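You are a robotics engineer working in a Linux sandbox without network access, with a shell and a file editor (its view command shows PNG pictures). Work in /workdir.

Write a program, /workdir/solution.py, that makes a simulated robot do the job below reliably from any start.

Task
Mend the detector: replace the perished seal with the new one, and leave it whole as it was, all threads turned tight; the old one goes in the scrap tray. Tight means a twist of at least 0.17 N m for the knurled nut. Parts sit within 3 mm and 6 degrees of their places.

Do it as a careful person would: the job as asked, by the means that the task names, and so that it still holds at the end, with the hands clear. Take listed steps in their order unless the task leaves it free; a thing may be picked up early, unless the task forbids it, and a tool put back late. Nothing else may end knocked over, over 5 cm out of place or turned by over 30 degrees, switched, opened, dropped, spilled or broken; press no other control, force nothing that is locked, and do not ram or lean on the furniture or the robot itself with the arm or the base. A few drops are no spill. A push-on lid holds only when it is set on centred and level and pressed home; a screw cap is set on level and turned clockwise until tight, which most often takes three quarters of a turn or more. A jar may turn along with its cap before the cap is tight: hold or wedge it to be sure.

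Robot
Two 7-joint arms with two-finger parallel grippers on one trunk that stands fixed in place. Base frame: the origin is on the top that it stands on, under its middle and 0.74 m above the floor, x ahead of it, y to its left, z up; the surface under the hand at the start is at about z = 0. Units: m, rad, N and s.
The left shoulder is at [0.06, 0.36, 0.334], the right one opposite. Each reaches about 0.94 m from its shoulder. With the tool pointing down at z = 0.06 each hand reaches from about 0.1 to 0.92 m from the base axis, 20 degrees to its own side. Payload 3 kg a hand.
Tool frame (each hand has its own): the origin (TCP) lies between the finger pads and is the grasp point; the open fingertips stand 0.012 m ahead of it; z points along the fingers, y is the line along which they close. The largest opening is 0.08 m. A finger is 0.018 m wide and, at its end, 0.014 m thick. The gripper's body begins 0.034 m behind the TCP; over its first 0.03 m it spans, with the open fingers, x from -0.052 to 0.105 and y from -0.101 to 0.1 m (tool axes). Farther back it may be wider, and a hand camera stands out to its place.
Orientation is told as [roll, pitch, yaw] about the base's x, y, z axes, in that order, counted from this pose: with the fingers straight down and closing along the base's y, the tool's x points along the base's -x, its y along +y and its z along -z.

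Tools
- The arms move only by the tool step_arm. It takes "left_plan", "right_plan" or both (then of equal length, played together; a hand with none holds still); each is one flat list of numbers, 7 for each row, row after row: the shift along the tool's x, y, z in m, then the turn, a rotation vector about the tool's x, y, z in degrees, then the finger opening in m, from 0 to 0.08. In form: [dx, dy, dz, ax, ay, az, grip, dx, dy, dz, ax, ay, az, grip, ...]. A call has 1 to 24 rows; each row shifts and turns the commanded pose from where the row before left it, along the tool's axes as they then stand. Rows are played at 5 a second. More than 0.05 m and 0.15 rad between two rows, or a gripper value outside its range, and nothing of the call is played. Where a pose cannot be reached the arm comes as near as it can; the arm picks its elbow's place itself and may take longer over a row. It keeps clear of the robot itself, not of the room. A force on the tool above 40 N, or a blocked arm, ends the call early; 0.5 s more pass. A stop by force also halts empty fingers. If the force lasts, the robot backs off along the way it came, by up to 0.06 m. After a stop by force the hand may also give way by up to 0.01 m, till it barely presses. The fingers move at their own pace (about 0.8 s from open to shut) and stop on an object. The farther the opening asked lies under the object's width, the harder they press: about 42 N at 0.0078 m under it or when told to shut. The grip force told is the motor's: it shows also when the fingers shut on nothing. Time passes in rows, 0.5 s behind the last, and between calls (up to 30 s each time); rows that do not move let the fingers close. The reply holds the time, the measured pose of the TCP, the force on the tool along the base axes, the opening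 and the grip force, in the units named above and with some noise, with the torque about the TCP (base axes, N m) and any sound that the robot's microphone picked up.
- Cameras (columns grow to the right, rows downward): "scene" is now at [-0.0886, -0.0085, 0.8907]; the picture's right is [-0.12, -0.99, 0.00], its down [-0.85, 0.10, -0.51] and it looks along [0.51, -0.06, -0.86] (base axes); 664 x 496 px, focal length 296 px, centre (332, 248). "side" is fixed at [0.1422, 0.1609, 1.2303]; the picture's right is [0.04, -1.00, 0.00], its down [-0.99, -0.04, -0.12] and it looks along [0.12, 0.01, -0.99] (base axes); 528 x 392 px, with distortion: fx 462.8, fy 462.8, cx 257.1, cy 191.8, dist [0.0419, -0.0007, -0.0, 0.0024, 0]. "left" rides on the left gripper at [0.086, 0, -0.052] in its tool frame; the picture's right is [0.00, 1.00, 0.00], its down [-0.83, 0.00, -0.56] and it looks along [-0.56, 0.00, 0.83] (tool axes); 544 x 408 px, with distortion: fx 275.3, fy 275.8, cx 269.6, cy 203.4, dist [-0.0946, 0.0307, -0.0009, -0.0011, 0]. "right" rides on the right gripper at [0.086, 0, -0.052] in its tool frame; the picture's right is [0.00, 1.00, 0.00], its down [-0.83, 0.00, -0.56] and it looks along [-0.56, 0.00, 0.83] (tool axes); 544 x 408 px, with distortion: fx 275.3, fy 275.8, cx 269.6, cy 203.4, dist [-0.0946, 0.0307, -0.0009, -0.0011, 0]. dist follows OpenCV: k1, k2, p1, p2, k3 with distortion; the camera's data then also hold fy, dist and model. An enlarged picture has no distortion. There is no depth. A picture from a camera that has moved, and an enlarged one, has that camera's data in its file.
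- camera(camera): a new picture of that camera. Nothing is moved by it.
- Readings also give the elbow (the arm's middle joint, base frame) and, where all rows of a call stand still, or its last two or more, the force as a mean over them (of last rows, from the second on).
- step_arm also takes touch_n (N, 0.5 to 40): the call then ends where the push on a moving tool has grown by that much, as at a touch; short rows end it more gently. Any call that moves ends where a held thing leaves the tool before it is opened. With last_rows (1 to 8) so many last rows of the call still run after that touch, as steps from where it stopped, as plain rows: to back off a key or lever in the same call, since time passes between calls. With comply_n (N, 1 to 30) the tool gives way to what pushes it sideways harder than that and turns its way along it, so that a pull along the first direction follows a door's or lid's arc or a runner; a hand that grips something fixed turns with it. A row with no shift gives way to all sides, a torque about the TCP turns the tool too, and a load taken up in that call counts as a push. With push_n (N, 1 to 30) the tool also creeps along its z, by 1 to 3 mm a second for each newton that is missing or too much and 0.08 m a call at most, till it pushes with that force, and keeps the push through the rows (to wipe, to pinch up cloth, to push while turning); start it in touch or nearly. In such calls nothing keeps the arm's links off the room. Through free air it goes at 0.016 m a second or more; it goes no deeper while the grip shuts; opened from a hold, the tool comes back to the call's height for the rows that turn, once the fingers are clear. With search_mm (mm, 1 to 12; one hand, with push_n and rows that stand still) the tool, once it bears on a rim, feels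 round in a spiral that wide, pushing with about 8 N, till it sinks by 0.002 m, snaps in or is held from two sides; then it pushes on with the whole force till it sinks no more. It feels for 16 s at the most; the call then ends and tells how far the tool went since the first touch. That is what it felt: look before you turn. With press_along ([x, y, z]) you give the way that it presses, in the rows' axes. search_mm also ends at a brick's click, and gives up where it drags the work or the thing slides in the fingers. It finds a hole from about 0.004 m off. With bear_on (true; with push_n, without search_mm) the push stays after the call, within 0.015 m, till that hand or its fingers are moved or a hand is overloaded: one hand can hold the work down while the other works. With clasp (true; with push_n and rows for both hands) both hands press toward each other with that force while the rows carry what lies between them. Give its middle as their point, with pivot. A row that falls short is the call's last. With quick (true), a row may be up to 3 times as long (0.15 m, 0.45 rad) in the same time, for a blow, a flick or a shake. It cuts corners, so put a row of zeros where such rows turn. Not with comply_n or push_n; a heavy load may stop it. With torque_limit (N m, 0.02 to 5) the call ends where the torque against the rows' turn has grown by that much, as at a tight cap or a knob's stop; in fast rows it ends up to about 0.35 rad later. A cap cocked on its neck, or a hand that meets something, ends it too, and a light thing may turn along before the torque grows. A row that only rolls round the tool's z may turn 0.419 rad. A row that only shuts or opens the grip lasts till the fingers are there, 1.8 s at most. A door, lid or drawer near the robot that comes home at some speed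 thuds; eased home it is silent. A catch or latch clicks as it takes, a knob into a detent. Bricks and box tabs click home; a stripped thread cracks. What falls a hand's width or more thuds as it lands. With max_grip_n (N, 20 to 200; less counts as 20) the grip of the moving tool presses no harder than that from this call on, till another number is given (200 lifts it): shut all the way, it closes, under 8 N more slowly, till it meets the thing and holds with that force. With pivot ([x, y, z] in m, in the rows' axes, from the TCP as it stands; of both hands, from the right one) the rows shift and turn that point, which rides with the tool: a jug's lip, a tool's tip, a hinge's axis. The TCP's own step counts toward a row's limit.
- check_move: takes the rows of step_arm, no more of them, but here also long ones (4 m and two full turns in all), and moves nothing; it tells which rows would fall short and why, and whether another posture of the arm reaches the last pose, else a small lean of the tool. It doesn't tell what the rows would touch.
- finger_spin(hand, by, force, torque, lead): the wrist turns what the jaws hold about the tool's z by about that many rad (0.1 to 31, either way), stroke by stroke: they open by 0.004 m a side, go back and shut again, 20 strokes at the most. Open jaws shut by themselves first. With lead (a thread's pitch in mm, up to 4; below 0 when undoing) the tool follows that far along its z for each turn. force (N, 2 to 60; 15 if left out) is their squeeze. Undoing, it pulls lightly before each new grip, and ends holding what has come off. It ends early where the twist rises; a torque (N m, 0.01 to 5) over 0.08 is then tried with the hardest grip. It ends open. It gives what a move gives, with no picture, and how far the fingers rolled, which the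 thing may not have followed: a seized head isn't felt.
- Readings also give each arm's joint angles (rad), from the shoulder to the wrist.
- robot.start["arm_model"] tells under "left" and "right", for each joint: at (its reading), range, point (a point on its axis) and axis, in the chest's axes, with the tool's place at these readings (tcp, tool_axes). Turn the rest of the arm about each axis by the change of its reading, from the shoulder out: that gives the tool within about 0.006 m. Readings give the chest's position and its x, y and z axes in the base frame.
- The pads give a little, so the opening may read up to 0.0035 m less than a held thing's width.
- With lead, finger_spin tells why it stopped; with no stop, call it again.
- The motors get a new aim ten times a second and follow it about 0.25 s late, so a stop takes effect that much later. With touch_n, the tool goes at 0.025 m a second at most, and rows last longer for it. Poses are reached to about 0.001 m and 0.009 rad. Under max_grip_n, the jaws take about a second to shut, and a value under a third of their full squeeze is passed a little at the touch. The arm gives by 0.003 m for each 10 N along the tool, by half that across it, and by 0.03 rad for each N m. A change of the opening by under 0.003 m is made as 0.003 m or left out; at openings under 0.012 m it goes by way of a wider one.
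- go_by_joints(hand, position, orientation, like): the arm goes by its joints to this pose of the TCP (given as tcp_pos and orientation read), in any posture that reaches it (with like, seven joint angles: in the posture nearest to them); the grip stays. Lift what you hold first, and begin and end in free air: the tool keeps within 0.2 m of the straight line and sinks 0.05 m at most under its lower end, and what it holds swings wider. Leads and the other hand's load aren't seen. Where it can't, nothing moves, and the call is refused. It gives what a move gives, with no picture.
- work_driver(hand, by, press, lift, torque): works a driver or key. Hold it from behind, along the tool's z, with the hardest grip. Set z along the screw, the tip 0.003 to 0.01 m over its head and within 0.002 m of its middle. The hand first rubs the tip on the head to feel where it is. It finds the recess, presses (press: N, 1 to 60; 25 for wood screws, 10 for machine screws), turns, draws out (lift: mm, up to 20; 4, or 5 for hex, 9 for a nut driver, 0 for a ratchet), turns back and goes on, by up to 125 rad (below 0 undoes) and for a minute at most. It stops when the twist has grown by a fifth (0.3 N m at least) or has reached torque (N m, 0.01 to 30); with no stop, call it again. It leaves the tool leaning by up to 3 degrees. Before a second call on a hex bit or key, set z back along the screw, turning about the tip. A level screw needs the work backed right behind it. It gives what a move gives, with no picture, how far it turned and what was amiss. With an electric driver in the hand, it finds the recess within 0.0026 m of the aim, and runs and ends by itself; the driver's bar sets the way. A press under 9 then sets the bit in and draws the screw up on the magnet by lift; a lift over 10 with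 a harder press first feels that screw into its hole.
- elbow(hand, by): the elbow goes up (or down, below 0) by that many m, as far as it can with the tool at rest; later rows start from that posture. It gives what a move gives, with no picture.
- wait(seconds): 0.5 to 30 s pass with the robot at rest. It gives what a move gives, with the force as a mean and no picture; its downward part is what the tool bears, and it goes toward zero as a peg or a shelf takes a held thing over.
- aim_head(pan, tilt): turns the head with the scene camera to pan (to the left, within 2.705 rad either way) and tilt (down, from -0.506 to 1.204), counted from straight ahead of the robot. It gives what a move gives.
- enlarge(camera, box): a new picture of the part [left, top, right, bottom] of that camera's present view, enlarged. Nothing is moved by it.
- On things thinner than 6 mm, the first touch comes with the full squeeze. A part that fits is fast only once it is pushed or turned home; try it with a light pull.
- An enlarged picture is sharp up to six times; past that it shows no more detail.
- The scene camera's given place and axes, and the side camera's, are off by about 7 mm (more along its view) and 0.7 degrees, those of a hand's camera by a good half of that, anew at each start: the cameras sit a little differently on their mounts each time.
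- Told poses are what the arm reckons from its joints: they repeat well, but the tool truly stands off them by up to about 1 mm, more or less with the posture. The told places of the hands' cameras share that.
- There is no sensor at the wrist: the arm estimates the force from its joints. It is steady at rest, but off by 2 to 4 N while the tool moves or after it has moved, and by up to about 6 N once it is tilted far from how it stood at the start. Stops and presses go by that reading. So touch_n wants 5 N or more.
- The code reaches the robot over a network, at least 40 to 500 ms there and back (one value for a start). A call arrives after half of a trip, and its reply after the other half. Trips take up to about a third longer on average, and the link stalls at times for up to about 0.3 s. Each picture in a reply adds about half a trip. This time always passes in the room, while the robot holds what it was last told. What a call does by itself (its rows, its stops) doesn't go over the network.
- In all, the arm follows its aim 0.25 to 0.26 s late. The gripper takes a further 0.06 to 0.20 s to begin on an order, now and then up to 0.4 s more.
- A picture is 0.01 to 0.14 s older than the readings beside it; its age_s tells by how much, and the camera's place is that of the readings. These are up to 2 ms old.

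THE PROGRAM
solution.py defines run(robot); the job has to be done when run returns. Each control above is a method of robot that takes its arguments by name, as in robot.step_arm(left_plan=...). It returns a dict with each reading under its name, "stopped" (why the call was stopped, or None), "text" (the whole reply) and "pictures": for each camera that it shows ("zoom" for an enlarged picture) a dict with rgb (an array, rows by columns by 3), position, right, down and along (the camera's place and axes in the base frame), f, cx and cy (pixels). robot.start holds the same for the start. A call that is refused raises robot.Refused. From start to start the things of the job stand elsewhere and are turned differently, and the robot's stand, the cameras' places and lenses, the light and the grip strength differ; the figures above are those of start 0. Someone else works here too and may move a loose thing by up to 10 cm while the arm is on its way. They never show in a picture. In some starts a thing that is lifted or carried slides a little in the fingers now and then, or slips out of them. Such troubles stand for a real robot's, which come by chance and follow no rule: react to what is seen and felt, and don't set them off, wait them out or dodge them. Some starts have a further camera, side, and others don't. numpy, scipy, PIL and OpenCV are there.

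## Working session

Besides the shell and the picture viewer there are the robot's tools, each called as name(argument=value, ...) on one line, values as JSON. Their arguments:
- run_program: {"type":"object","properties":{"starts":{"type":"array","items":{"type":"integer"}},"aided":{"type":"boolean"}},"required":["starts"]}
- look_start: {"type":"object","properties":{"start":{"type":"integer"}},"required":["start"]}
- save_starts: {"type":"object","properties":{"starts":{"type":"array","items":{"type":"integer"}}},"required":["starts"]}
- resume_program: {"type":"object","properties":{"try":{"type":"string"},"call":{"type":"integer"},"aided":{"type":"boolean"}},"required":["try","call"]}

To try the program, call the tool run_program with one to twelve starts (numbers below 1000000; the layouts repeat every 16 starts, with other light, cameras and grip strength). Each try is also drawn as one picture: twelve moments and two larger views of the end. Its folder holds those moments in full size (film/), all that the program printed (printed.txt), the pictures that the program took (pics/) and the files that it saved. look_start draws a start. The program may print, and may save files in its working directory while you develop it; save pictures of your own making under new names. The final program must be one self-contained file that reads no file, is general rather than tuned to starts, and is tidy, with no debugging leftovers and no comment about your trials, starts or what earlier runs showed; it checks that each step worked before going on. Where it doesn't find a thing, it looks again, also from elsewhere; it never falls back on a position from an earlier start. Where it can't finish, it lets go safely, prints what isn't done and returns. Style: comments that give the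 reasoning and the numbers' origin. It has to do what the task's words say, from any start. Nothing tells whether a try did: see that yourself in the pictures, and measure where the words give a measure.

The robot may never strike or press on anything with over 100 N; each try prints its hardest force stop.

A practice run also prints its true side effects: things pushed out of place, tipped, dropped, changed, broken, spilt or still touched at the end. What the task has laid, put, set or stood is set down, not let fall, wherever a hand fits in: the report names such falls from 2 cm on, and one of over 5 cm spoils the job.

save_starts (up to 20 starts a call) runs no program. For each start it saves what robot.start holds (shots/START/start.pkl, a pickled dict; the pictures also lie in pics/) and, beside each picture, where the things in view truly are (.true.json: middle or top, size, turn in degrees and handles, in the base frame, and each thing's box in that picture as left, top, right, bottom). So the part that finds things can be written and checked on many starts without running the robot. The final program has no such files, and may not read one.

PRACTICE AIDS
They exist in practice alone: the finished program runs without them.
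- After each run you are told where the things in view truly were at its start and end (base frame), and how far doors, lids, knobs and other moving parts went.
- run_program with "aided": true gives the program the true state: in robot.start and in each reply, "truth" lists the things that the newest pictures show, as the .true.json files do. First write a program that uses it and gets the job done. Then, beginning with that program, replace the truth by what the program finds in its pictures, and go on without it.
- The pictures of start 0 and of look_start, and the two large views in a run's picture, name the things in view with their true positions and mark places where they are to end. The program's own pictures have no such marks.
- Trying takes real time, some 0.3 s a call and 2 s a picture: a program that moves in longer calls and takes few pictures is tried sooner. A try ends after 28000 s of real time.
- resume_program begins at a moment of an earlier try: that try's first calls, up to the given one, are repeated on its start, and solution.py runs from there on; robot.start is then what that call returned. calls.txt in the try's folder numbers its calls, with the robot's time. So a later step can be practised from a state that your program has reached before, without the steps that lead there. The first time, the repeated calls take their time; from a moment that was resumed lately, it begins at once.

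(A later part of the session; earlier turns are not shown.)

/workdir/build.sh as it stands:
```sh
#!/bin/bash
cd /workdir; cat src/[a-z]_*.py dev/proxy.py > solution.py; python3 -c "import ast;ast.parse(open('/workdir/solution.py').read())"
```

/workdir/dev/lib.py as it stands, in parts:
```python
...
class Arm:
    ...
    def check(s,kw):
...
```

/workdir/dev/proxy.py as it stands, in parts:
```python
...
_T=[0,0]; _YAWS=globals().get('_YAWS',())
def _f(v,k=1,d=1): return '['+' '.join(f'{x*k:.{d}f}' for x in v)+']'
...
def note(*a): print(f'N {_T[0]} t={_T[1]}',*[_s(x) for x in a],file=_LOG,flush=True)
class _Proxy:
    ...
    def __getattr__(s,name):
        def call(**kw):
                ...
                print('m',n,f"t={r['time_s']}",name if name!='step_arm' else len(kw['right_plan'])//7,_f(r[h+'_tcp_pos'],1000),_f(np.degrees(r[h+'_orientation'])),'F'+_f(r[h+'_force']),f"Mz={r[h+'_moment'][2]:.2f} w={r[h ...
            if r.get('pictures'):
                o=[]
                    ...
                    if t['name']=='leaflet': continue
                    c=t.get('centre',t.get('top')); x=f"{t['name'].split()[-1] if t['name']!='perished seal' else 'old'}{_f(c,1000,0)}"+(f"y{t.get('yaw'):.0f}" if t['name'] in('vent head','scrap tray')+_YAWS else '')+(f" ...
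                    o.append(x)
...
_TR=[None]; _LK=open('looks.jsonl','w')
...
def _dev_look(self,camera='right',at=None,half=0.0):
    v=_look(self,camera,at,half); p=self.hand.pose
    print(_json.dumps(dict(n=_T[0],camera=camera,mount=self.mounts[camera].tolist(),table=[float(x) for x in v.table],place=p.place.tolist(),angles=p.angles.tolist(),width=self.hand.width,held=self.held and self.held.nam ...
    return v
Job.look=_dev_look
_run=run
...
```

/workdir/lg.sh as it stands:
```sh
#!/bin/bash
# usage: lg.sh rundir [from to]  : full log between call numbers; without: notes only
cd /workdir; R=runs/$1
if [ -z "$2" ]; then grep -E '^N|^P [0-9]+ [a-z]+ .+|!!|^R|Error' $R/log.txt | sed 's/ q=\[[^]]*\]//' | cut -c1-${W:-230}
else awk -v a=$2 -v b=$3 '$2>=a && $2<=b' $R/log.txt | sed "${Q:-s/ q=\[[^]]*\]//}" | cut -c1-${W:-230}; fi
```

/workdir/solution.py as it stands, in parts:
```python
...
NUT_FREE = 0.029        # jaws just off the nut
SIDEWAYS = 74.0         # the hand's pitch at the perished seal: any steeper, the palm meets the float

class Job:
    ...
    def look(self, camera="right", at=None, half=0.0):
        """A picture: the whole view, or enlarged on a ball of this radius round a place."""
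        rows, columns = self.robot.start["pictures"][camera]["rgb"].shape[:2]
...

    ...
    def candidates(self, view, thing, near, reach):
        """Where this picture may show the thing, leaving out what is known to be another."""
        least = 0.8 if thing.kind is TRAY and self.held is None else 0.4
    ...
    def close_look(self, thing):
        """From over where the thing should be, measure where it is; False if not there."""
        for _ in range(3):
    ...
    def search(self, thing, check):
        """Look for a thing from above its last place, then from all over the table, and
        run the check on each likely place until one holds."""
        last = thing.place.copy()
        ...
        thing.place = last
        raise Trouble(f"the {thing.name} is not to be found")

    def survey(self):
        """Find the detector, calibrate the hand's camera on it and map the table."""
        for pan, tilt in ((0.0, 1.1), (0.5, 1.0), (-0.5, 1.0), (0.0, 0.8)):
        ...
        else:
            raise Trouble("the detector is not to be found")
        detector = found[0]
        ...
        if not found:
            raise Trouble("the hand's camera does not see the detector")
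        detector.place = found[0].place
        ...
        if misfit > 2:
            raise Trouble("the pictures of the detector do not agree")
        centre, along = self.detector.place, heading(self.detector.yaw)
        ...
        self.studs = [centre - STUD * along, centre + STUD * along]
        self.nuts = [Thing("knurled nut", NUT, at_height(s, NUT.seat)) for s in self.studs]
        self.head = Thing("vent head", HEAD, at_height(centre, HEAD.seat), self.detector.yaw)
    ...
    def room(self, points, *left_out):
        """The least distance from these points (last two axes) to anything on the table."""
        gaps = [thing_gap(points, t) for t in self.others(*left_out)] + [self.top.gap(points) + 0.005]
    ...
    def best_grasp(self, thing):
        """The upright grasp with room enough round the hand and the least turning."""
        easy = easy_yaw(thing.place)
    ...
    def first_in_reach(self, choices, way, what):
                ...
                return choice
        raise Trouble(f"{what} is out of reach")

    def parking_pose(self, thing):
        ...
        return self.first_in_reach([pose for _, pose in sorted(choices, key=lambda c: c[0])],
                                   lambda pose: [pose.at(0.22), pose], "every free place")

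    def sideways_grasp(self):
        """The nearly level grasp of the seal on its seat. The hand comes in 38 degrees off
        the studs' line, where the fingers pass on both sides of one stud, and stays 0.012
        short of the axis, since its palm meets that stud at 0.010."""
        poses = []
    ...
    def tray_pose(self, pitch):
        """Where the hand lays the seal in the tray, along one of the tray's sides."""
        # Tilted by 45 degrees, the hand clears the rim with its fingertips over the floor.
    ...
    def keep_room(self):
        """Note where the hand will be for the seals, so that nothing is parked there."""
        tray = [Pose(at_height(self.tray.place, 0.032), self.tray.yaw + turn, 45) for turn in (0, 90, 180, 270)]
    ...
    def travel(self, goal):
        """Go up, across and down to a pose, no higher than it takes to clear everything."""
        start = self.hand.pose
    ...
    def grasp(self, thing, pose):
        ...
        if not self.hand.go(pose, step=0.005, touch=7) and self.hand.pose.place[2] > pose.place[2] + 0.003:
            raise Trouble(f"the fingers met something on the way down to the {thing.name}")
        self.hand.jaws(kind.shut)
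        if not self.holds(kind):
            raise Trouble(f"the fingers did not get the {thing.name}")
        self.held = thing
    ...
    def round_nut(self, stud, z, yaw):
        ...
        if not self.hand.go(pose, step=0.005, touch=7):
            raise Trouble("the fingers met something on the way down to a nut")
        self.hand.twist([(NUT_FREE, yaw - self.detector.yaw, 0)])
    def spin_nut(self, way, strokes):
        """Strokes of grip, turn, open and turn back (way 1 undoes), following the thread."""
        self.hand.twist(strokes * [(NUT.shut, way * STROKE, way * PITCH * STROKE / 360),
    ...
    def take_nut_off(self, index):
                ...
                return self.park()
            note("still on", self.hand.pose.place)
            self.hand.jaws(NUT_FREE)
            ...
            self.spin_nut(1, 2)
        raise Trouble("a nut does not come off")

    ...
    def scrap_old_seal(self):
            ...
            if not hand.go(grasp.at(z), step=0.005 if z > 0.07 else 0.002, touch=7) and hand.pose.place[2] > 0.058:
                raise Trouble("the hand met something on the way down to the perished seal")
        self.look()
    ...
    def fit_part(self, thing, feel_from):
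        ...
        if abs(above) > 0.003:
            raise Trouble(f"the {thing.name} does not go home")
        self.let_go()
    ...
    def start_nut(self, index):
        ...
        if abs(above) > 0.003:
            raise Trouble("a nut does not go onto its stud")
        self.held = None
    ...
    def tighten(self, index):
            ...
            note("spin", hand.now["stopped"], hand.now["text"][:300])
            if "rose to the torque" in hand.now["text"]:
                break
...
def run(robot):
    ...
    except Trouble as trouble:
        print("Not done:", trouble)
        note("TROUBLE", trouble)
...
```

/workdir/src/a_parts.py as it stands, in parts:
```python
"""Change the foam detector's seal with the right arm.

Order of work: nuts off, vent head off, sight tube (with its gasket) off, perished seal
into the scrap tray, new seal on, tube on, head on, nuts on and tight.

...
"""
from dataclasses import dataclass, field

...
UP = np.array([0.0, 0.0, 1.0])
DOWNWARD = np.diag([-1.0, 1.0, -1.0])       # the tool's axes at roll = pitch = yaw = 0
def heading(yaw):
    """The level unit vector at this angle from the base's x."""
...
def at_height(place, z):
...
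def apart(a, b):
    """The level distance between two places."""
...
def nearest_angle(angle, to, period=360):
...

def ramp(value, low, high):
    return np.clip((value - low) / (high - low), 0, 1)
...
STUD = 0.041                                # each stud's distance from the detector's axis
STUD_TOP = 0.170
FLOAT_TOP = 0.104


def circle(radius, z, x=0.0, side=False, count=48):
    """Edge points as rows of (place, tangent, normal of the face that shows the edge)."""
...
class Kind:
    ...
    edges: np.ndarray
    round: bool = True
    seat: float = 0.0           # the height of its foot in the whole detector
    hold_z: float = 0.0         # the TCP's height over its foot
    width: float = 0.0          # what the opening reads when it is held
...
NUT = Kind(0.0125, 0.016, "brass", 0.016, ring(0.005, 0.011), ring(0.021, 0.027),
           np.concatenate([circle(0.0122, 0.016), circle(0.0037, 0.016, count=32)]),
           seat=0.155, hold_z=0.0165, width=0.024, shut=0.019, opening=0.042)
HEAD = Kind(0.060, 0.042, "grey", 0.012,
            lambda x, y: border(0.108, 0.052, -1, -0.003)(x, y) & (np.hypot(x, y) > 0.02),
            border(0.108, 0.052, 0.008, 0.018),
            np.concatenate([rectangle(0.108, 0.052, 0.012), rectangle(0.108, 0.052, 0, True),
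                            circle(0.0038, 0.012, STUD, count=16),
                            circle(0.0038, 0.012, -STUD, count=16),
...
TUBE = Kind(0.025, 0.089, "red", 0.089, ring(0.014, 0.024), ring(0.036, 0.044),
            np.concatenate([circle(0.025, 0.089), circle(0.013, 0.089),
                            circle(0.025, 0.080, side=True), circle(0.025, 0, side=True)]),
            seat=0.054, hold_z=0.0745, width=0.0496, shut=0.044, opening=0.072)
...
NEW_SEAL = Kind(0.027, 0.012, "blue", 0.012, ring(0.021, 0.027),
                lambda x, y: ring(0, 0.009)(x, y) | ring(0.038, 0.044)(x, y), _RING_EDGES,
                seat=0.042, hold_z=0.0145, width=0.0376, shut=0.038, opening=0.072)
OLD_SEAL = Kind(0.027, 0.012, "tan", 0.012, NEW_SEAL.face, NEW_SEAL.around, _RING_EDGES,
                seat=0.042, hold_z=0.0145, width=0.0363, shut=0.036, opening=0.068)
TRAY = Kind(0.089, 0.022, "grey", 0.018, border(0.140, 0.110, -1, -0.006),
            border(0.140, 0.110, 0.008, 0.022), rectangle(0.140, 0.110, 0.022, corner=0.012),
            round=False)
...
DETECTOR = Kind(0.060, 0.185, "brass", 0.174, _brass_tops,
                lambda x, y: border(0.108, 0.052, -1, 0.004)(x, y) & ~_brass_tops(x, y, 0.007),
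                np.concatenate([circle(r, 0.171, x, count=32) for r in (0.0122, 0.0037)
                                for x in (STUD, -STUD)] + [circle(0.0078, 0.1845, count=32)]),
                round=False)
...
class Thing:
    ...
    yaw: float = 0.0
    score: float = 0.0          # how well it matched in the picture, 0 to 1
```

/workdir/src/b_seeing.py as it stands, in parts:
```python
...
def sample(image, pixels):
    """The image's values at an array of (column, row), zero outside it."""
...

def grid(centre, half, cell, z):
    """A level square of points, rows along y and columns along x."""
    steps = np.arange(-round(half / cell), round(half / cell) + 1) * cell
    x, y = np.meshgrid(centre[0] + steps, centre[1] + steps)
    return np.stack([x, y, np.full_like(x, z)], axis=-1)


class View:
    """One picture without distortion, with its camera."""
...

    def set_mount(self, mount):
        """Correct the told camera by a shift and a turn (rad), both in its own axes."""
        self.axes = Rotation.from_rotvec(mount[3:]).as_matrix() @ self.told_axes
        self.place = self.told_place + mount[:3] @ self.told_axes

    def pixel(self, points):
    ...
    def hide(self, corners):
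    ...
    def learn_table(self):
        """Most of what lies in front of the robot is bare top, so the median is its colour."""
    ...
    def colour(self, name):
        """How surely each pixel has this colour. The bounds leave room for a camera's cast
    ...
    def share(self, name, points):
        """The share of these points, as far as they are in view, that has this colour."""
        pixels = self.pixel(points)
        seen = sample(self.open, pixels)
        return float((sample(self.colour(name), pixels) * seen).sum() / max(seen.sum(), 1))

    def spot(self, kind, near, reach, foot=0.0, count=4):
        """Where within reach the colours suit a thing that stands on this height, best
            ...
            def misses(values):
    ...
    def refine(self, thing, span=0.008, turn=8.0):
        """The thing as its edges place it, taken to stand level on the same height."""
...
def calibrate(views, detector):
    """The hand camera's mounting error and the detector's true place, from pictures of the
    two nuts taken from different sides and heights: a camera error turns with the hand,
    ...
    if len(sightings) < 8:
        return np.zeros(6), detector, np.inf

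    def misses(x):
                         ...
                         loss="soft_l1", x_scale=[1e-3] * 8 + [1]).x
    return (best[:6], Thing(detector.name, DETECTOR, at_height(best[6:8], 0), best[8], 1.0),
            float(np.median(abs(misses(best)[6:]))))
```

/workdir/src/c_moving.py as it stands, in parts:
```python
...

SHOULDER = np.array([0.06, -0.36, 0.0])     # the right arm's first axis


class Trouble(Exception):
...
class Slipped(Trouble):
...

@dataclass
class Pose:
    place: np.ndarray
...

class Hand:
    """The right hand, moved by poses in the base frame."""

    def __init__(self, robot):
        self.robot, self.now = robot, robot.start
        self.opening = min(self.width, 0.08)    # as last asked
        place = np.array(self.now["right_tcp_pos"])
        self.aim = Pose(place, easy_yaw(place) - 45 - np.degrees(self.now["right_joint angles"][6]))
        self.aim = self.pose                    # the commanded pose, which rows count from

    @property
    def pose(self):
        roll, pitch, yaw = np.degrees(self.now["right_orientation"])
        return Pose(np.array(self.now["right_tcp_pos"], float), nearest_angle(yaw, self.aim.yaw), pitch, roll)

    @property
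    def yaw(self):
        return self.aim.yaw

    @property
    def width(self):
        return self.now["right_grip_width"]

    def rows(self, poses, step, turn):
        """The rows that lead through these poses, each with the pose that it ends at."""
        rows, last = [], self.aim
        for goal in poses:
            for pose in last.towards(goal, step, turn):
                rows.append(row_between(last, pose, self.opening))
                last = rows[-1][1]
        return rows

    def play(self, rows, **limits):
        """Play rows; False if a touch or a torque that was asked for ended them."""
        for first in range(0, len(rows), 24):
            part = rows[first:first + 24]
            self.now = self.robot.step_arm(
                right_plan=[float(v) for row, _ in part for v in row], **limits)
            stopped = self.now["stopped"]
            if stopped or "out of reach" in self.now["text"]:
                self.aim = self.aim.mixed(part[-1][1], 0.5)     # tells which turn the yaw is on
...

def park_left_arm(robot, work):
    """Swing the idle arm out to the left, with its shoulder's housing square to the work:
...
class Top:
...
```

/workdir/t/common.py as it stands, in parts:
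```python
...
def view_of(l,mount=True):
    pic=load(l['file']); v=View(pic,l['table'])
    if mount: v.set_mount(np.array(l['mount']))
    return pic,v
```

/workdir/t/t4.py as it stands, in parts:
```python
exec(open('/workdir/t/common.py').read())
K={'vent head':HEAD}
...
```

```bash
cd /workdir && mkdir -p old && cp -r src old/src_030 && python3 - <<'E'
p='src/a_parts.py'; s=open(p).read()
s=s.replace('''    score: float = 0.0          # how well it matched in the picture, 0 to 1
''','''    score: float = 0.0          # how well it matched in the picture, 0 to 1
    home: np.ndarray = None     # a part's place in the whole detector

    @property
    def on_detector(self):
        return self.place[2] > 0.03

    def face_points(self):
        """Points all over its top face."""
        x, y, _ = grid((0, 0), self.kind.radius, self.kind.radius / 12, 0).reshape(-1, 3).T
        face = np.outer(x, heading(self.yaw)) + np.outer(y, heading(self.yaw + 90))
        return face[self.kind.face(x, y)] + self.place + self.kind.face_z * UP
''')
s=s.replace('''def ramp(value''','''def grid(centre, half, cell, z):
    """A level square of points, rows along y and columns along x."""
    steps = np.arange(-round(half / cell), round(half / cell) + 1) * cell
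    x, y = np.meshgrid(centre[0] + steps, centre[1] + steps)
    return np.stack([x, y, np.full_like(x, z)], axis=-1)


def ramp(value''')
s=s.replace("@dataclass\nclass Thing","@dataclass(eq=False)\nclass Thing")
open(p,'w').write(s)

p='src/b_seeing.py'; s=open(p).read()
a=s.index('def grid('); b=s.index('class View')
s=s[:a]+s[b:]
s=s.replace('''    def set_mount(self, mount):
        """Correct the told camera by a shift and a turn (rad), both in its own axes."""
        self.axes = Rotation.from_rotvec(mount[3:]).as_matrix() @ self.told_axes
        self.place = self.told_place + mount[:3] @ self.told_axes
''','''    def set_mount(self, mount, shift=0.0):
        """Correct the told camera by its mount's error, a shift and a turn (rad) in its own
        axes, and by a shift in the base frame."""
        self.axes = Rotation.from_rotvec(mount[3:]).as_matrix() @ self.told_axes
        self.place = self.told_place + mount[:3] @ self.told_axes + shift
''')
s=s.replace('''        """The share of these points, as far as they are in view, that has this colour."""
        pixels = self.pixel(points)
        seen = sample(self.open, pixels)
        return float((sample(self.colour(name), pixels) * seen).sum() / max(seen.sum(), 1))
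''','''        """The share of these points that has this colour; up to half may be out of view."""
        pixels = self.pixel(points)
        seen = sample(self.open, pixels)
        return float((sample(self.colour(name), pixels) * seen).mean() / max(seen.mean(), 0.5))
''')
open(p,'w').write(s)

p='src/c_moving.py'; s=open(p).read()
a=s.index('class Hand:'); b=s.index('def park_left_arm')
s=s[:a]+'''class Hand:
    """The right hand, moved by poses in the base frame."""

    def __init__(self, robot):
        self.robot = robot
        self.adopt(robot.start)
        self.opening = min(self.width, 0.08)    # as last asked

    def adopt(self, reply):
        """Count on from the measured pose; the last joint tells which turn the yaw is on."""
        self.now = reply
        place = np.array(reply["right_tcp_pos"])
        self.aim = Pose(place, easy_yaw(place) - 45 - np.degrees(reply["right_joint angles"][6]))
        self.aim = self.pose                    # the commanded pose, which rows count from

    @property
    def pose(self):
        roll, pitch, yaw = np.degrees(self.now["right_orientation"])
        return Pose(np.array(self.now["right_tcp_pos"], float), nearest_angle(yaw, self.aim.yaw), pitch, roll)

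    @property
    def width(self):
        return self.now["right_grip_width"]

    @property
    def grips(self):
        """Whether something is between the pads: empty jaws read 0.1 N, a soft seal 3 N."""
        return self.now["right_grip_force"] > 1.2 and self.width > 0.005

    def rows(self, poses, step, turn):
        """The rows that lead through these poses, each with the pose that it ends at."""
        rows, last = [], self.aim
        for goal in poses:
            for pose in last.towards(goal, step, turn):
                rows.append(row_between(last, pose, self.opening))
                last = rows[-1][1]
        return rows

    def play(self, rows, **limits):
        """Play rows; False if a stop that was asked for ended them."""
        for first in range(0, len(rows), 24):
            part = rows[first:first + 24]
            self.now = self.robot.step_arm(
                right_plan=[float(v) for row, _ in part for v in row], **limits)
            stopped = self.now["stopped"]
            if stopped or "out of reach" in self.now["text"]:
                self.aim = self.aim.mixed(part[-1][1], 0.5)     # tells which turn the yaw is on
                self.aim = self.pose
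                if stopped and "left the" in stopped:
                    raise Slipped("a part has slipped out of the fingers")
                if stopped and limits and "passed its limit" not in stopped:
                    return False
                raise Trouble(stopped or "a pose was out of reach")
            self.aim = part[-1][1]
        # Each move ends some 0.5 mm off at random: heed only a part of that, to stop drift.
        # Further off, something has pushed the hand, and the robot counts on from there.
        pushed = np.linalg.norm(self.aim.place - self.pose.place) > 0.0013
        self.aim = self.aim.mixed(self.pose, 1.0 if pushed else 0.3)
        return True

    def go(self, *poses, step=0.04, touch=None):
        """Move through these poses by so much a row; False if a touch (N) ended it."""
        return self.play(self.rows(poses, step, 8.0), **({"touch_n": touch} if touch else {}))

    def settle(self, pose):
        """Go to a pose, and once or twice more if it is missed by more than the usual."""
        for _ in range(3):
            self.go(pose, step=0.015)
            miss = Rotation.from_matrix(self.pose.axes.T @ pose.axes).magnitude()
            if np.linalg.norm(self.pose.place - pose.place) < 0.0008 and miss < np.radians(0.7):
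                return

    def feel(self, pose, step=0.005, touch=7):
        """Go up or down to a pose unless something is met; gives how far short it ends.
        The force estimate wanders by 4 N, so a touch counts only if it comes twice at one height."""
        short = np.inf
        while not self.go(pose, step=step, touch=touch):
            before, short = short, abs(self.pose.place[2] - pose.place[2])
            if short > before - 0.001:
                return short
            step = min(step, 0.002)
        return 0.0

    def feel_in(self):
        """Press a held part that bears on a rim and circle till it sinks onto its peg."""
        self.play(2 * [([0] * 6 + [self.opening], self.aim)], push_n=8, search_mm=4)
        self.aim = self.pose

    def jaws(self, opening):
        self.opening = opening
        self.play([([0] * 6 + [opening], self.aim)])

    def twist(self, strokes, pace=24.0):
        """For each (opening, angle, rise): set the jaws, then roll anticlockwise and rise."""
        rows, last, goal = [], self.aim, self.aim
        for opening, angle, rise in strokes:
            count = int(np.ceil(abs(angle) / pace))
            rows.append(([0] * 6 + [opening], last))
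            for _ in range(count):
                goal = Pose(goal.place + rise / count * UP, goal.yaw + angle / count, goal.pitch, goal.roll)
                rows.append(row_between(last, goal, opening))
                last = rows[-1][1]
            self.opening = opening
        self.play(rows)

    def can_reach(self, poses):
        plan = [float(v) for row, _ in self.rows(poses, 1.0, 80.0) for v in row]
        try:
            return "fall short" not in self.robot.check_move(right_plan=plan)["text"]
        except self.robot.Refused:
            return False

    def unwind(self):
        """From high up, go by the joints to an easy posture: elbow up, every joint mid-range."""
        place = np.array([0.35, -0.05, CEILING])
        bearing = np.radians(easy_yaw(place) - 45)
        self.adopt(self.robot.go_by_joints(
            hand="right", position=place.tolist(), orientation=[0.0, 0.0, float(np.radians(easy_yaw(place)))],
            like=[float(bearing - 0.5), -0.2, 0.5, 2.4, 0.1, 1.0, -0.8]))


'''+s[b:]
s=s.replace('''SHOULDER = np.array([0.06, -0.36, 0.0])     # the right arm's first axis
''','''SHOULDER = np.array([0.06, -0.36, 0.0])     # the right arm's first axis
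CEILING = 0.36                              # a TCP this high clears all, with the tube in hand
''')
open(p,'w').write(s)
E
cat > src/d_job.py <<'E'

# --------------------------------------------------------------------------- the job

HIGH = 0.31             # from here the hand's camera sees the work and all round it
ABOVE = 0.215           # the TCP where the fingertips clear the whole detector by 0.018
HOVER = 0.045           # the TCP over a thing's top for a close look, as in the calibration
STROKE = 110.0          # the most a finger can sweep round a nut without meeting the boss
PITCH = 0.001           # of the thread
THREAD = 0.006          # how far a nut runs; above that it rests loose on the stud's plain tip
NUT_FREE = 0.033        # jaws 4 mm off the nut a side, so that they never drag it back
TIGHT = 0.25            # N m: the 0.17 that is asked, and the spread of the robot's estimate
SIDEWAYS = 74.0         # the hand's pitch at the perished seal: any steeper, the palm meets the float
LEANING = 45.0          # its pitch when it lays that seal down: any flatter, the palm meets the tray


@dataclass
class Hold:
    """A part in the fingers, and how it was when they shut on it."""
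    thing: Thing
    pose: Pose
    width: float
    depth: float = 0.0          # as the camera saw it


class Job:
    def __init__(self, robot):
        self.robot, self.hand, self.top = robot, Hand(robot), Top()
        self.mounts = {"right": np.zeros(6), "scene": np.zeros(6)}
        self.shifts = {"right": np.zeros(3), "scene": np.zeros(3)}
        self.tables = {}
        self.scene = None
        self.hold = None
        self.kept_free = np.zeros((0, 3))
        self.detector = Thing("detector", DETECTOR)
        self.nuts = [Thing("knurled nut", NUT), Thing("knurled nut", NUT)]
        self.head, self.tube = Thing("vent head", HEAD), Thing("sight tube", TUBE)
        self.old_seal, self.new_seal = Thing("perished seal", OLD_SEAL), Thing("new seal", NEW_SEAL)
        self.tray = Thing("scrap tray", TRAY)
        self.things = []        # those whose places are known

    def others(self, *left_out):
        return [t for t in self.things if t not in left_out and not (self.hold and t is self.hold.thing)]

    # ------------------------------------------------------------------ looking

    def look(self, camera="right", at=None, half=0.0):
        """A picture: the whole view, or enlarged on a ball of this radius round a place."""
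        lens = self.robot.start["pictures"][camera]
        rows, columns = lens["rgb"].shape[:2]
        box, pose = [0, 0, columns, rows], self.hand.pose
        if at is not None:
            if camera == "right":       # the camera's place on the hand, from the description
                offset = (at - pose.place) @ pose.axes - [0.086, 0, -0.052]
                local = np.array([[0, 1, 0], [-0.83, 0, -0.56], [-0.56, 0, 0.83]]) @ offset
            else:
                local = self.scene.axes @ (at - self.scene.place)
            middle = np.array([lens["cx"], lens["cy"]]) + lens["f"] * local[:2] / local[2]
            size = np.array([columns, rows]) * np.clip(2 * half * lens["f"] / local[2] / rows, 0.2, 1)
            corner = np.clip(middle - size / 2, 0, [columns, rows] - size)
            box = [int(v) for v in (*corner, *(corner + size))]
        view = View(self.robot.enlarge(camera=camera, box=box)["pictures"]["zoom"], self.tables.get(camera))
        view.set_mount(self.mounts[camera], self.shifts[camera])
        if camera == "right":
            for piece in finger_points(self.hand.width, 1) + finger_points(self.hand.width, -1):
                view.hide(piece @ pose.axes.T + pose.place)
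        if view.table is None:
            view.learn_table()
            self.tables[camera] = view.table
        return view

    def look_over_table(self, pan=0.0, tilt=1.1):
        self.robot.aim_head(pan=pan, tilt=tilt)
        self.scene = self.look("scene")
        return self.look("scene", Top.CENTRE, 0.42)

    def candidates(self, view, thing, near, reach):
        """Where this picture may show the thing, leaving out what is known to be another."""
        # The base plate makes half a tray, but so does a tray that a held seal hides.
        least = 0.8 if thing.kind is TRAY and self.hold is None else 0.4
        return [c for c in view.spot(thing.kind, near, reach)
                if c.score > least and thing_gap(c.place, self.detector) > 0 and not any(
                    o.kind.colour == thing.kind.colour and apart(o.place, c.place) < o.kind.radius
                    for o in self.others(thing))]

    def notice_moves(self):
        """Follow the loose things that someone has moved; True if there were any. A thing
        counts as moved if its place shows bare table and its like stands near by."""
        view, moved = self.look(), False
        for thing in self.others(self.detector):
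            if thing.place[2] > 0:
                continue
            found = self.candidates(view, thing, thing.place, 0.13)
            nearest = min(found, key=lambda c: apart(c.place, thing.place), default=None)
            if nearest is None or apart(nearest.place, thing.place) < 0.015:
                continue
            face = thing.face_points()
            face = face[thing_gap(face, nearest) > 0.004]
            note("moved?", thing.name, thing.place, nearest.place, nearest.score, len(face) and view.share("table", face))
            if len(face) and view.share("table", face) > 0.7:
                self.put_at(thing, nearest)
                moved = True
        return moved

    def put_at(self, thing, seen):
        if thing is self.tray and self.old_seal.place[2] == TRAY_FLOOR:
            self.old_seal.place = at_height(seen.place, TRAY_FLOOR)
        thing.place, thing.yaw = seen.place, nearest_angle(seen.yaw, thing.yaw, 180)

    def close_look(self, thing):
        """From over where the thing should be, measure where it is; False if not there."""
        for _ in range(3):
            pose = self.hand.pose
            if apart(pose.place, thing.place) > 0.004 or pose.pitch > 5:
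                pose = self.come_over(lambda: self.best_grasp(thing))
            self.hand.go(pose.at(thing.place[2] + thing.kind.height + HOVER), step=0.03)
            view = self.look(at=thing.place + thing.kind.height * UP, half=thing.kind.radius + 0.035)
            found = [view.refine(c) for c in self.candidates(view, thing, thing.place, 0.04)]
            note("close", thing.name, thing.place, [(f.place, f.yaw, f.score) for f in found])
            best = max(found, key=lambda f: f.score, default=None)
            if best is None or best.score < 0.35:
                return False
            off = apart(best.place, thing.place)
            self.put_at(thing, best)
            if off < 0.008:
                return True
        return False

    def search(self, thing, check):
        """Look for a thing from above its last place, then from all over the table, and
        run the check on each likely place until one holds."""
        last = thing.place.copy()
        stations = [last] + [np.array([x, y, 0]) for x, y in
                             ((0.3, 0.1), (0.3, -0.15), (0.5, -0.15), (0.5, 0.1), (0.25, 0.3))]
        tried = []
        for station in stations:
            for side in (-90, 90):
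                pose = Pose(at_height(station, HIGH), easy_yaw(station) + side)
                if not self.hand.can_reach([self.hand.pose.at(HIGH), pose]):
                    continue
                self.travel(pose)
                found = self.candidates(self.look(), thing, station, 0.4)
                found += self.candidates(self.look_over_table(), thing, Top.CENTRE, 0.5)
                note("search", thing.name, [(f.place, f.score) for f in found])
                for guess in sorted(found, key=lambda c: apart(c.place, last) - c.score)[:3]:
                    if any(apart(guess.place, place) < 0.015 for place in tried):
                        continue
                    tried.append(guess.place)
                    self.put_at(thing, guess)
                    if check(thing):
                        return
                    thing.place = last
        raise Trouble(f"the {thing.name} is not to be found")

    def find(self, thing):
        if not self.close_look(thing):
            self.search(thing, self.close_look)

    def sits(self, thing):
        """Whether a look from above shows the part at its place in the detector. The view is
        slanted, so a part that stands too high seems to stand aside."""
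        pose = self.hand.pose
        self.travel(pose.at(ABOVE) if apart(pose.place, thing.home) < 0.004
                    else Pose(at_height(thing.home, ABOVE), self.detector.yaw))
        view = self.look(at=thing.home + thing.kind.face_z * UP, half=thing.kind.radius + 0.02)
        seen = view.refine(Thing(thing.name, thing.kind, thing.home, self.detector.yaw))
        share = view.share(thing.kind.colour, seen.face_points())
        note("sits", thing.name, (seen.place - thing.home) * 1000, seen.yaw - self.detector.yaw, seen.score, share)
        return seen.score > 0.25 and share > 0.4 and apart(seen.place, thing.home) < 0.0035

    def survey(self):
        """Find the detector, calibrate the hand's camera on it and map the table."""
        self.things = []
        for pan, tilt in ((0.0, 1.1), (0.5, 1.0), (-0.5, 1.0), (0.0, 0.8)):
            found = [c for c in self.look_over_table(pan, tilt).spot(DETECTOR, Top.CENTRE, 0.5) if c.score > 0.5]
            if found:
                break
        else:
            raise Trouble("the detector is not to be found")
        rough = found[0]
        rough.yaw = nearest_angle(rough.yaw, easy_yaw(rough.place), 180)
        park_left_arm(self.robot, rough.place)
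        scene = self.look_over_table(pan, tilt)
        seen_from_head = scene.refine(rough)

        over = Pose(at_height(rough.place, HIGH), rough.yaw - 90)
        self.hand.go(over.at(max(HIGH, self.hand.pose.place[2])), over)
        wide = [self.look()]
        found = wide[0].spot(DETECTOR, rough.place, 0.05)
        if not found:
            raise Trouble("the hand's camera does not see the detector")
        rough.place = found[0].place
        nuts = rough.place + (NUT.seat + NUT.height) * UP
        close = [self.look(at=nuts, half=0.05)]
        for z, side in ((0.218, -90), (0.218, -35), (0.218, 35), (0.218, 90), (HIGH, 90)):
            self.hand.go(Pose(at_height(rough.place, z), rough.yaw + side))
            close.append(self.look(at=nuts, half=0.055))
        wide.append(self.look())
        self.mounts["right"], centre, yaw, misfit = calibrate(close, rough)
        note("calib", self.mounts["right"] * 1000, centre, yaw, misfit)
        if misfit > 2:
            raise Trouble("the pictures of the detector do not agree")
        self.set_detector(centre, yaw)
        # The head camera is off by much the same shift all over the table.
        self.shifts["scene"] += centre - seen_from_head.place
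        for view, camera in ((scene, "scene"), (wide[0], "right"), (wide[1], "right")):
            view.set_mount(self.mounts[camera], self.shifts[camera])
            self.top.add(view)

        self.things = [self.detector, self.head, self.tube, self.old_seal, *self.nuts]
        self.top.measure(self.things)
        for thing in (self.new_seal, self.tray):
            found = [c for view in (scene, *wide) for c in self.candidates(view, thing, Top.CENTRE, 0.5)]
            if found:
                self.put_at(thing, max(found, key=lambda c: c.score))
            else:
                thing.place = centre.copy()
                self.search(thing, lambda _: True)
            self.things.append(thing)
            note("found", thing.name, thing.place, thing.yaw)
        self.top.measure(self.things)

    def set_detector(self, centre, yaw):
        self.detector.place, self.detector.yaw, self.head.yaw = centre, yaw, yaw
        for part, along in ((self.nuts[0], -STUD), (self.nuts[1], STUD), (self.head, 0),
                            (self.tube, 0), (self.old_seal, 0)):
            part.place = part.home = centre + along * heading(yaw) + part.kind.seat * UP
        self.new_seal.home = self.old_seal.home

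    # ----------------------------------------------------------------- planning

    def room(self, points, *left_out):
        """The least distance from these points (last two axes) to anything on the table."""
        gaps = [thing_gap(points, t) for t in self.others(*left_out)] + [self.top.gap(points) + 0.005]
        return np.min(gaps, axis=0).min(axis=-1)

    def first_in_reach(self, poses, what, way=lambda pose: [pose.at(ABOVE)]):
        start = self.hand.pose
        for pose in poses[:40]:
            if self.hand.can_reach([start.at(max(ABOVE, start.place[2])), *way(pose), pose]):
                return pose
        raise Trouble(f"{what} is out of reach")

    def best_grasp(self, thing):
        """The upright grasp with room enough round the hand and the least turning."""
        easy = easy_yaw(thing.place)
        if thing.kind.round:
            yaws = easy + np.arange(-135, 136, 15)
        else:
            yaws = [y for y in nearest_angle(thing.yaw, easy) + np.array([0, -180, 180]) if abs(y - easy) < 140]
        poses = [Pose(thing.place + thing.kind.hold_z * UP, yaw) for yaw in yaws]

        def worth(pose):
            flipped = not thing.kind.round and abs(nearest_angle(pose.yaw, thing.yaw) - thing.yaw) > 90
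            return (min(self.room(hand_points(pose, thing.kind.opening), thing), 0.025)
                    - 2e-5 * abs(pose.yaw - self.hand.aim.yaw) - 0.018 * flipped)

        return self.first_in_reach(sorted(poses, key=worth, reverse=True), f"the {thing.name}")

    def laying_pose(self, place, yaw):
        """The pose in which the held thing just stands on this place."""
        if self.hold.pose.pitch < 5:
            return Pose(place + self.hold.thing.kind.hold_z * UP, yaw)
        # The perished seal hangs by 29 degrees from the leaning hand, ahead of the TCP.
        return Pose(place + 0.008 * heading(yaw) + 0.028 * UP, yaw, LEANING)

    def parking_pose(self):
        """Where to stand the held thing: near the detector, out of the way of later steps."""
        kind = self.hold.thing.kind
        spots = grid(self.detector.place, 0.45, 0.025, 0).reshape(-1, 3)
        spots = spots[self.room(spots[:, None]) > kind.radius + 0.025]
        free = np.array([block_gap(self.kept_free, s, 0, 0, 0, kind.radius, kind.height).min() for s in spots])
        # Close to its own shoulder the arm is folded up; past the detector it leans over it.
        from_shoulder = np.linalg.norm(spots - SHOULDER, axis=1)
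        cost = (np.linalg.norm(spots - self.detector.place, axis=1) + 10 * np.maximum(0.03 - free, 0)
                + 2 * np.maximum(0.33 - from_shoulder, 0)
                + 2 * np.maximum(from_shoulder - apart(self.detector.place, SHOULDER), 0))
        choices = []
        for i in np.argsort(cost)[:80]:
            for side in (0, -30, 30, -60, 60, -90, 90):
                pose = self.laying_pose(spots[i], easy_yaw(spots[i]) + side)
                tight = max(0.03 - self.room(hand_points(pose, kind.opening)), 0)
                choices.append((cost[i] + 10 * tight + 3e-4 * abs(pose.yaw - self.hand.aim.yaw), pose))
        return self.first_in_reach([pose for _, pose in sorted(choices, key=lambda c: c[0])], "every free place")

    def sideways_grasp(self):
        """The nearly level grasp of the seal on its seat. The hand comes in 38 degrees off
        the studs' line, where the fingers pass on both sides of one stud, and stays 0.012
        short of the axis, since its palm meets that stud at 0.010."""
        poses = []
        for way in self.detector.yaw + np.array([38, -38, 142, -142]):
            place = at_height(self.detector.place - 0.012 * heading(way), 0.0552)
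            poses += [Pose(place, nearest_angle(way - 180, easy_yaw(place)), SIDEWAYS)]

        def worth(pose):
            room = self.room(hand_points(pose, OLD_SEAL.opening), self.detector, self.new_seal,
                             *[t for t in self.things if t.on_detector])
            # Pointing away from the shoulder, a little to the left, suits the wrist best.
            return min(room, 0.02) - 1e-4 * abs(nearest_angle(pose.yaw + 180 - easy_yaw(pose.place), 0))

        return self.first_in_reach(sorted(poses, key=worth, reverse=True), "the perished seal",
                                   lambda pose: [self.upright(pose), pose.at(0.225)])

    @staticmethod
    def upright(pose):
        """The pose over the studs from which the hand tilts to this one: tilting uses up
        some of the last joint's range."""
        yaw = pose.yaw + np.clip(easy_yaw(pose.place) - pose.yaw, -70, 70)
        return Pose(at_height(pose.place, 0.225), yaw)

    def tray_pose(self):
        """Where the hand lays the seal in the tray, along one of the tray's sides."""
        yaws = nearest_angle(self.tray.yaw, self.hand.aim.yaw, 90) + np.arange(-180, 181, 90)
        poses = [self.laying_pose(at_height(self.tray.place, TRAY_FLOOR), yaw) for yaw in yaws]

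        def worth(pose):
            return (min(self.room(hand_points(pose, 0.058), self.tray), 0.02)
                    - 3e-5 * abs(pose.yaw - self.hand.aim.yaw))

        return self.first_in_reach(sorted(poses, key=worth, reverse=True), "the scrap tray")

    def keep_room(self):
        """Note where the hand will be for the seals, so that nothing is parked there."""
        tray = [Pose(at_height(self.tray.place, 0.032), self.tray.yaw + turn, LEANING) for turn in (0, 90, 180, 270)]
        self.kept_free = np.concatenate(
            [hand_points(self.sideways_grasp(), 0.08), hand_points(self.best_grasp(self.new_seal), 0.08)]
            + [hand_points(pose, 0.06) for pose in tray])

    # ----------------------------------------------------------------- handling

    def travel(self, goal):
        """Go up, across and down to a pose, no higher than it takes to clear everything."""
        start = self.hand.pose

        def gaps(pose):
            points = hand_points(pose, self.hand.opening)
            if self.hold:
                kind = self.hold.thing.kind
                foot = circle(kind.radius, -kind.hold_z - 0.005, count=12)[:, 0] + pose.place
                points = np.concatenate([points, foot])
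            return np.array([min(thing_gap(points, t).min() for t in self.others()), self.top.gap(points).min()])

        if apart(start.place, goal.place) > 0.01 or abs(start.angles - goal.angles).max() > 5:
            lowest = max(start.place[2], goal.place[2])
            for z in np.arange(lowest, max(lowest, CEILING) + 0.001, 0.01):
                way = np.array([gaps(p) for p in [start.at(z)] + start.at(z).towards(goal.at(z), 0.015, 10)])
                # Things that are only guessed to be tall may stand as near as at the ends.
                if way[:, 0].min() > 0.014 and way[:, 1].min() >= min(0.015, way[0, 1], way[-1, 1]):
                    break
            if z > start.place[2] + 0.002:
                self.hand.go(start.at(z))
            if z > goal.place[2] + 0.002:
                self.hand.go(goal.at(z))
        self.hand.go(goal, step=0.03)

    def come_over(self, plan):
        """Go high over a planned pose and look round; plan anew if things have been moved."""
        for _ in range(3):
            pose = plan()
            self.travel(pose.at(ABOVE + 0.01))
            if not self.notice_moves():
                break
        return pose

    def holds(self, kind):
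        return self.hand.grips and abs(self.hand.width - kind.width) < 0.003

    def depth_in_hand(self):
        """How deep the held part seems to sit in the fingers, along the tool's z."""
        kind, pose = self.hold.thing.kind, self.hand.pose
        view = self.look(at=pose.place, half=kind.radius + 0.015)
        view.open[:] = 1                # the fingers are beside the part, not in front of it
        edges = kind.edges * [1, self.hand.width / 0.054 if kind.soft else 1, 1]
        offsets, score = view.fit(edges, pose.place + kind.hold_z * pose.axes[:, 2], pose.axes @ DOWNWARD,
                                  [0, 0, 0.012, 0, 0, 0], pose.axes)
        note("depth", self.hold.thing.name, offsets[2] * 1000, score)
        return offsets[2]

    def take_hold(self, thing):
        if not self.holds(thing.kind):
            raise Trouble(f"the fingers did not get the {thing.name}")
        self.hold = Hold(thing, self.hand.pose, self.hand.width)
        self.hold.depth = self.depth_in_hand()

    def check_hold(self):
        """After a slip the jaws may shut on something else, such as the tube's gasket alone."""
        kind = self.hold.thing.kind
        if not self.holds(kind) or not kind.soft and abs(self.hand.width - self.hold.width) > 0.001:
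            raise Slipped(f"the {self.hold.thing.name} has slipped")

    def grasp(self, thing, pose):
        """From above: down round the thing, shut on it and lift it off what it stands on."""
        hand, kind = self.hand, thing.kind
        over = pose.at(thing.place[2] + kind.height + 0.02)
        hand.opening = kind.opening
        self.travel(over.at(np.clip(hand.pose.place[2], over.place[2], over.place[2] + 0.025)))
        hand.settle(over)
        if hand.feel(pose) > 0.003:
            raise Trouble(f"the fingers met something on the way down to the {thing.name}")
        hand.jaws(kind.shut)
        self.take_hold(thing)
        if hand.feel(pose.raised(0.035), touch=15) > 0.003:
            raise Slipped(f"the {thing.name} does not come up")
        self.check_hold()

    def let_go(self, place, opening=None):
        thing, self.hold = self.hold.thing, None
        self.hand.jaws(opening or thing.kind.opening)
        thing.place, thing.yaw = place, self.hand.pose.yaw

    def lower(self, pose):
        """Bring the held part straight down until it bears, slowly over the last 8 mm;
        gives how far that is above the pose."""
        if not self.hand.feel(pose.raised(0.008)):
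            self.hand.go(pose.raised(-0.005), step=0.0012, touch=6)
            if self.hand.pose.place[2] > pose.place[2] + 0.002:
                self.hand.feel(pose.raised(-0.005), step=0.0012)
        note("above", self.hold.thing.name, self.hand.pose.place[2] - pose.place[2])
        return self.hand.pose.place[2] - pose.place[2]

    def park(self):
        """Stand the held part on a free place."""
        thing, pose = self.hold.thing, self.come_over(self.parking_pose)
        note("park", thing.name, pose.place, pose.yaw)
        self.hand.go(pose.raised(0.04), step=0.03)
        self.check_hold()
        self.depth_in_hand()
        if self.lower(pose) > 0.016:
            raise Trouble(f"the {thing.name} met something on its way to the table")
        self.let_go(at_height(pose.place, 0))
        self.hand.go(pose.at(thing.kind.height + HOVER), step=0.02)

    def put_on(self, place, yaw, feel_from):
        """Carry the held part over a place on the detector and lower it until it bears there."""
        hand, thing = self.hand, self.hold.thing
        pose = Pose(place + thing.kind.hold_z * UP, yaw)
        self.travel(pose.at(max(ABOVE, STUD_TOP + thing.kind.hold_z + 0.02)))
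        self.check_hold()
        slide = self.depth_in_hand() - self.hold.depth
        if abs(slide) > 0.005:
            raise Trouble(f"the {thing.name} has slid in the fingers")
        pose = pose.raised(slide)
        hand.settle(pose.raised(feel_from))
        if self.lower(pose) > 0.0025:
            hand.feel_in()
        self.check_hold()
        note("seated", thing.name, hand.pose.place - pose.place)
        return abs(hand.pose.place[2] - pose.place[2]) < 0.0035

    def recover(self, trouble):
        """After a trouble: put back what has slipped, rise and take an easy posture."""
        hand = self.hand
        if self.hold and (isinstance(trouble, Slipped) or not self.holds(self.hold.thing.kind)):
            thing, taken, here = self.hold.thing, self.hold.pose, hand.pose
            in_place = apart(here.place, taken.place) < 0.005
            if in_place and hand.grips and not here.pitch > 5:
                with contextlib.suppress(Slipped):
                    hand.feel(taken, step=0.002)
            if in_place or not hand.grips:
                # It has fallen straight down: onto its seat if over that, else to the table.
                over_home = apart(here.place, thing.home) < 0.016
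                self.let_go(thing.place if in_place else thing.home if over_home else at_height(here.place, 0))
        if self.hold is None and hand.grips:
            hand.jaws(min(hand.width + 0.015, 0.08))
        if hand.pose.place[2] < ABOVE and hand.feel(hand.pose.at(ABOVE), touch=15):
            raise Trouble("the hand is caught")
        with contextlib.suppress(Trouble):      # as high as the arm gets
            hand.go(hand.pose.at(CEILING))
        hand.unwind()

    # --------------------------------------------------------------------- nuts

    def round_nut(self, nut, z):
        """Bring the open jaws down round a nut on its stud, square to the head's boss."""
        hand, pose = self.hand, Pose(at_height(nut.home, z), self.detector.yaw)
        hand.opening = NUT.opening
        self.travel(pose.at(ABOVE))
        hand.settle(pose.at(0.195))
        if hand.feel(pose) > 0.002:
            raise Trouble("the fingers met something on the way down to a nut")
        hand.opening = NUT_FREE
        return pose

    def aside(self, pose, angle):
        return Pose(pose.place, self.detector.yaw + angle)

    def feel_studs(self):
        """The camera is off by 1 to 2 mm, too much for turning a nut. Jaws that shut on a
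        fixed nut draw the hand to its middle: twice, crosswise, that gives its place to 0.2 mm."""
        studs = []
        for nut in self.nuts[::-1]:
            pose, across, distances = self.round_nut(nut, NUT.seat + NUT.hold_z + 0.001), [], []
            for angle in (45, -45):
                self.hand.go(self.aside(pose, angle))
                self.hand.jaws(NUT.shut)
                if not self.holds(NUT):
                    raise Trouble("a nut is not where it was seen")
                across.append(self.hand.pose.axes[:2, 1])
                distances.append(across[-1] @ self.hand.pose.place[:2])
                self.hand.jaws(NUT_FREE)
            studs.insert(0, at_height(np.linalg.solve(across, distances), 0))
            self.hand.go(self.hand.pose.at(ABOVE), step=0.02)
        centre, line = (studs[0] + studs[1]) / 2, studs[1] - studs[0]
        note("felt", centre * 1000, np.linalg.norm(line) * 1000, np.degrees(np.arctan2(line[1], line[0])))
        if abs(np.linalg.norm(line) - 2 * STUD) > 0.002 or apart(centre, self.detector.place) > 0.005:
            raise Trouble("the studs do not feel to be where they were seen")
        self.shifts["right"] += centre - self.detector.place
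        self.set_detector(centre, nearest_angle(np.degrees(np.arctan2(line[1], line[0])), self.detector.yaw))
        self.keep_room()

    def spin_nut(self, way, strokes, lead=PITCH):
        """Strokes of grip, turn, open and turn back (way 1 undoes), following the thread."""
        self.hand.twist(strokes * [(NUT.shut, way * STROKE, way * lead * STROKE / 360),
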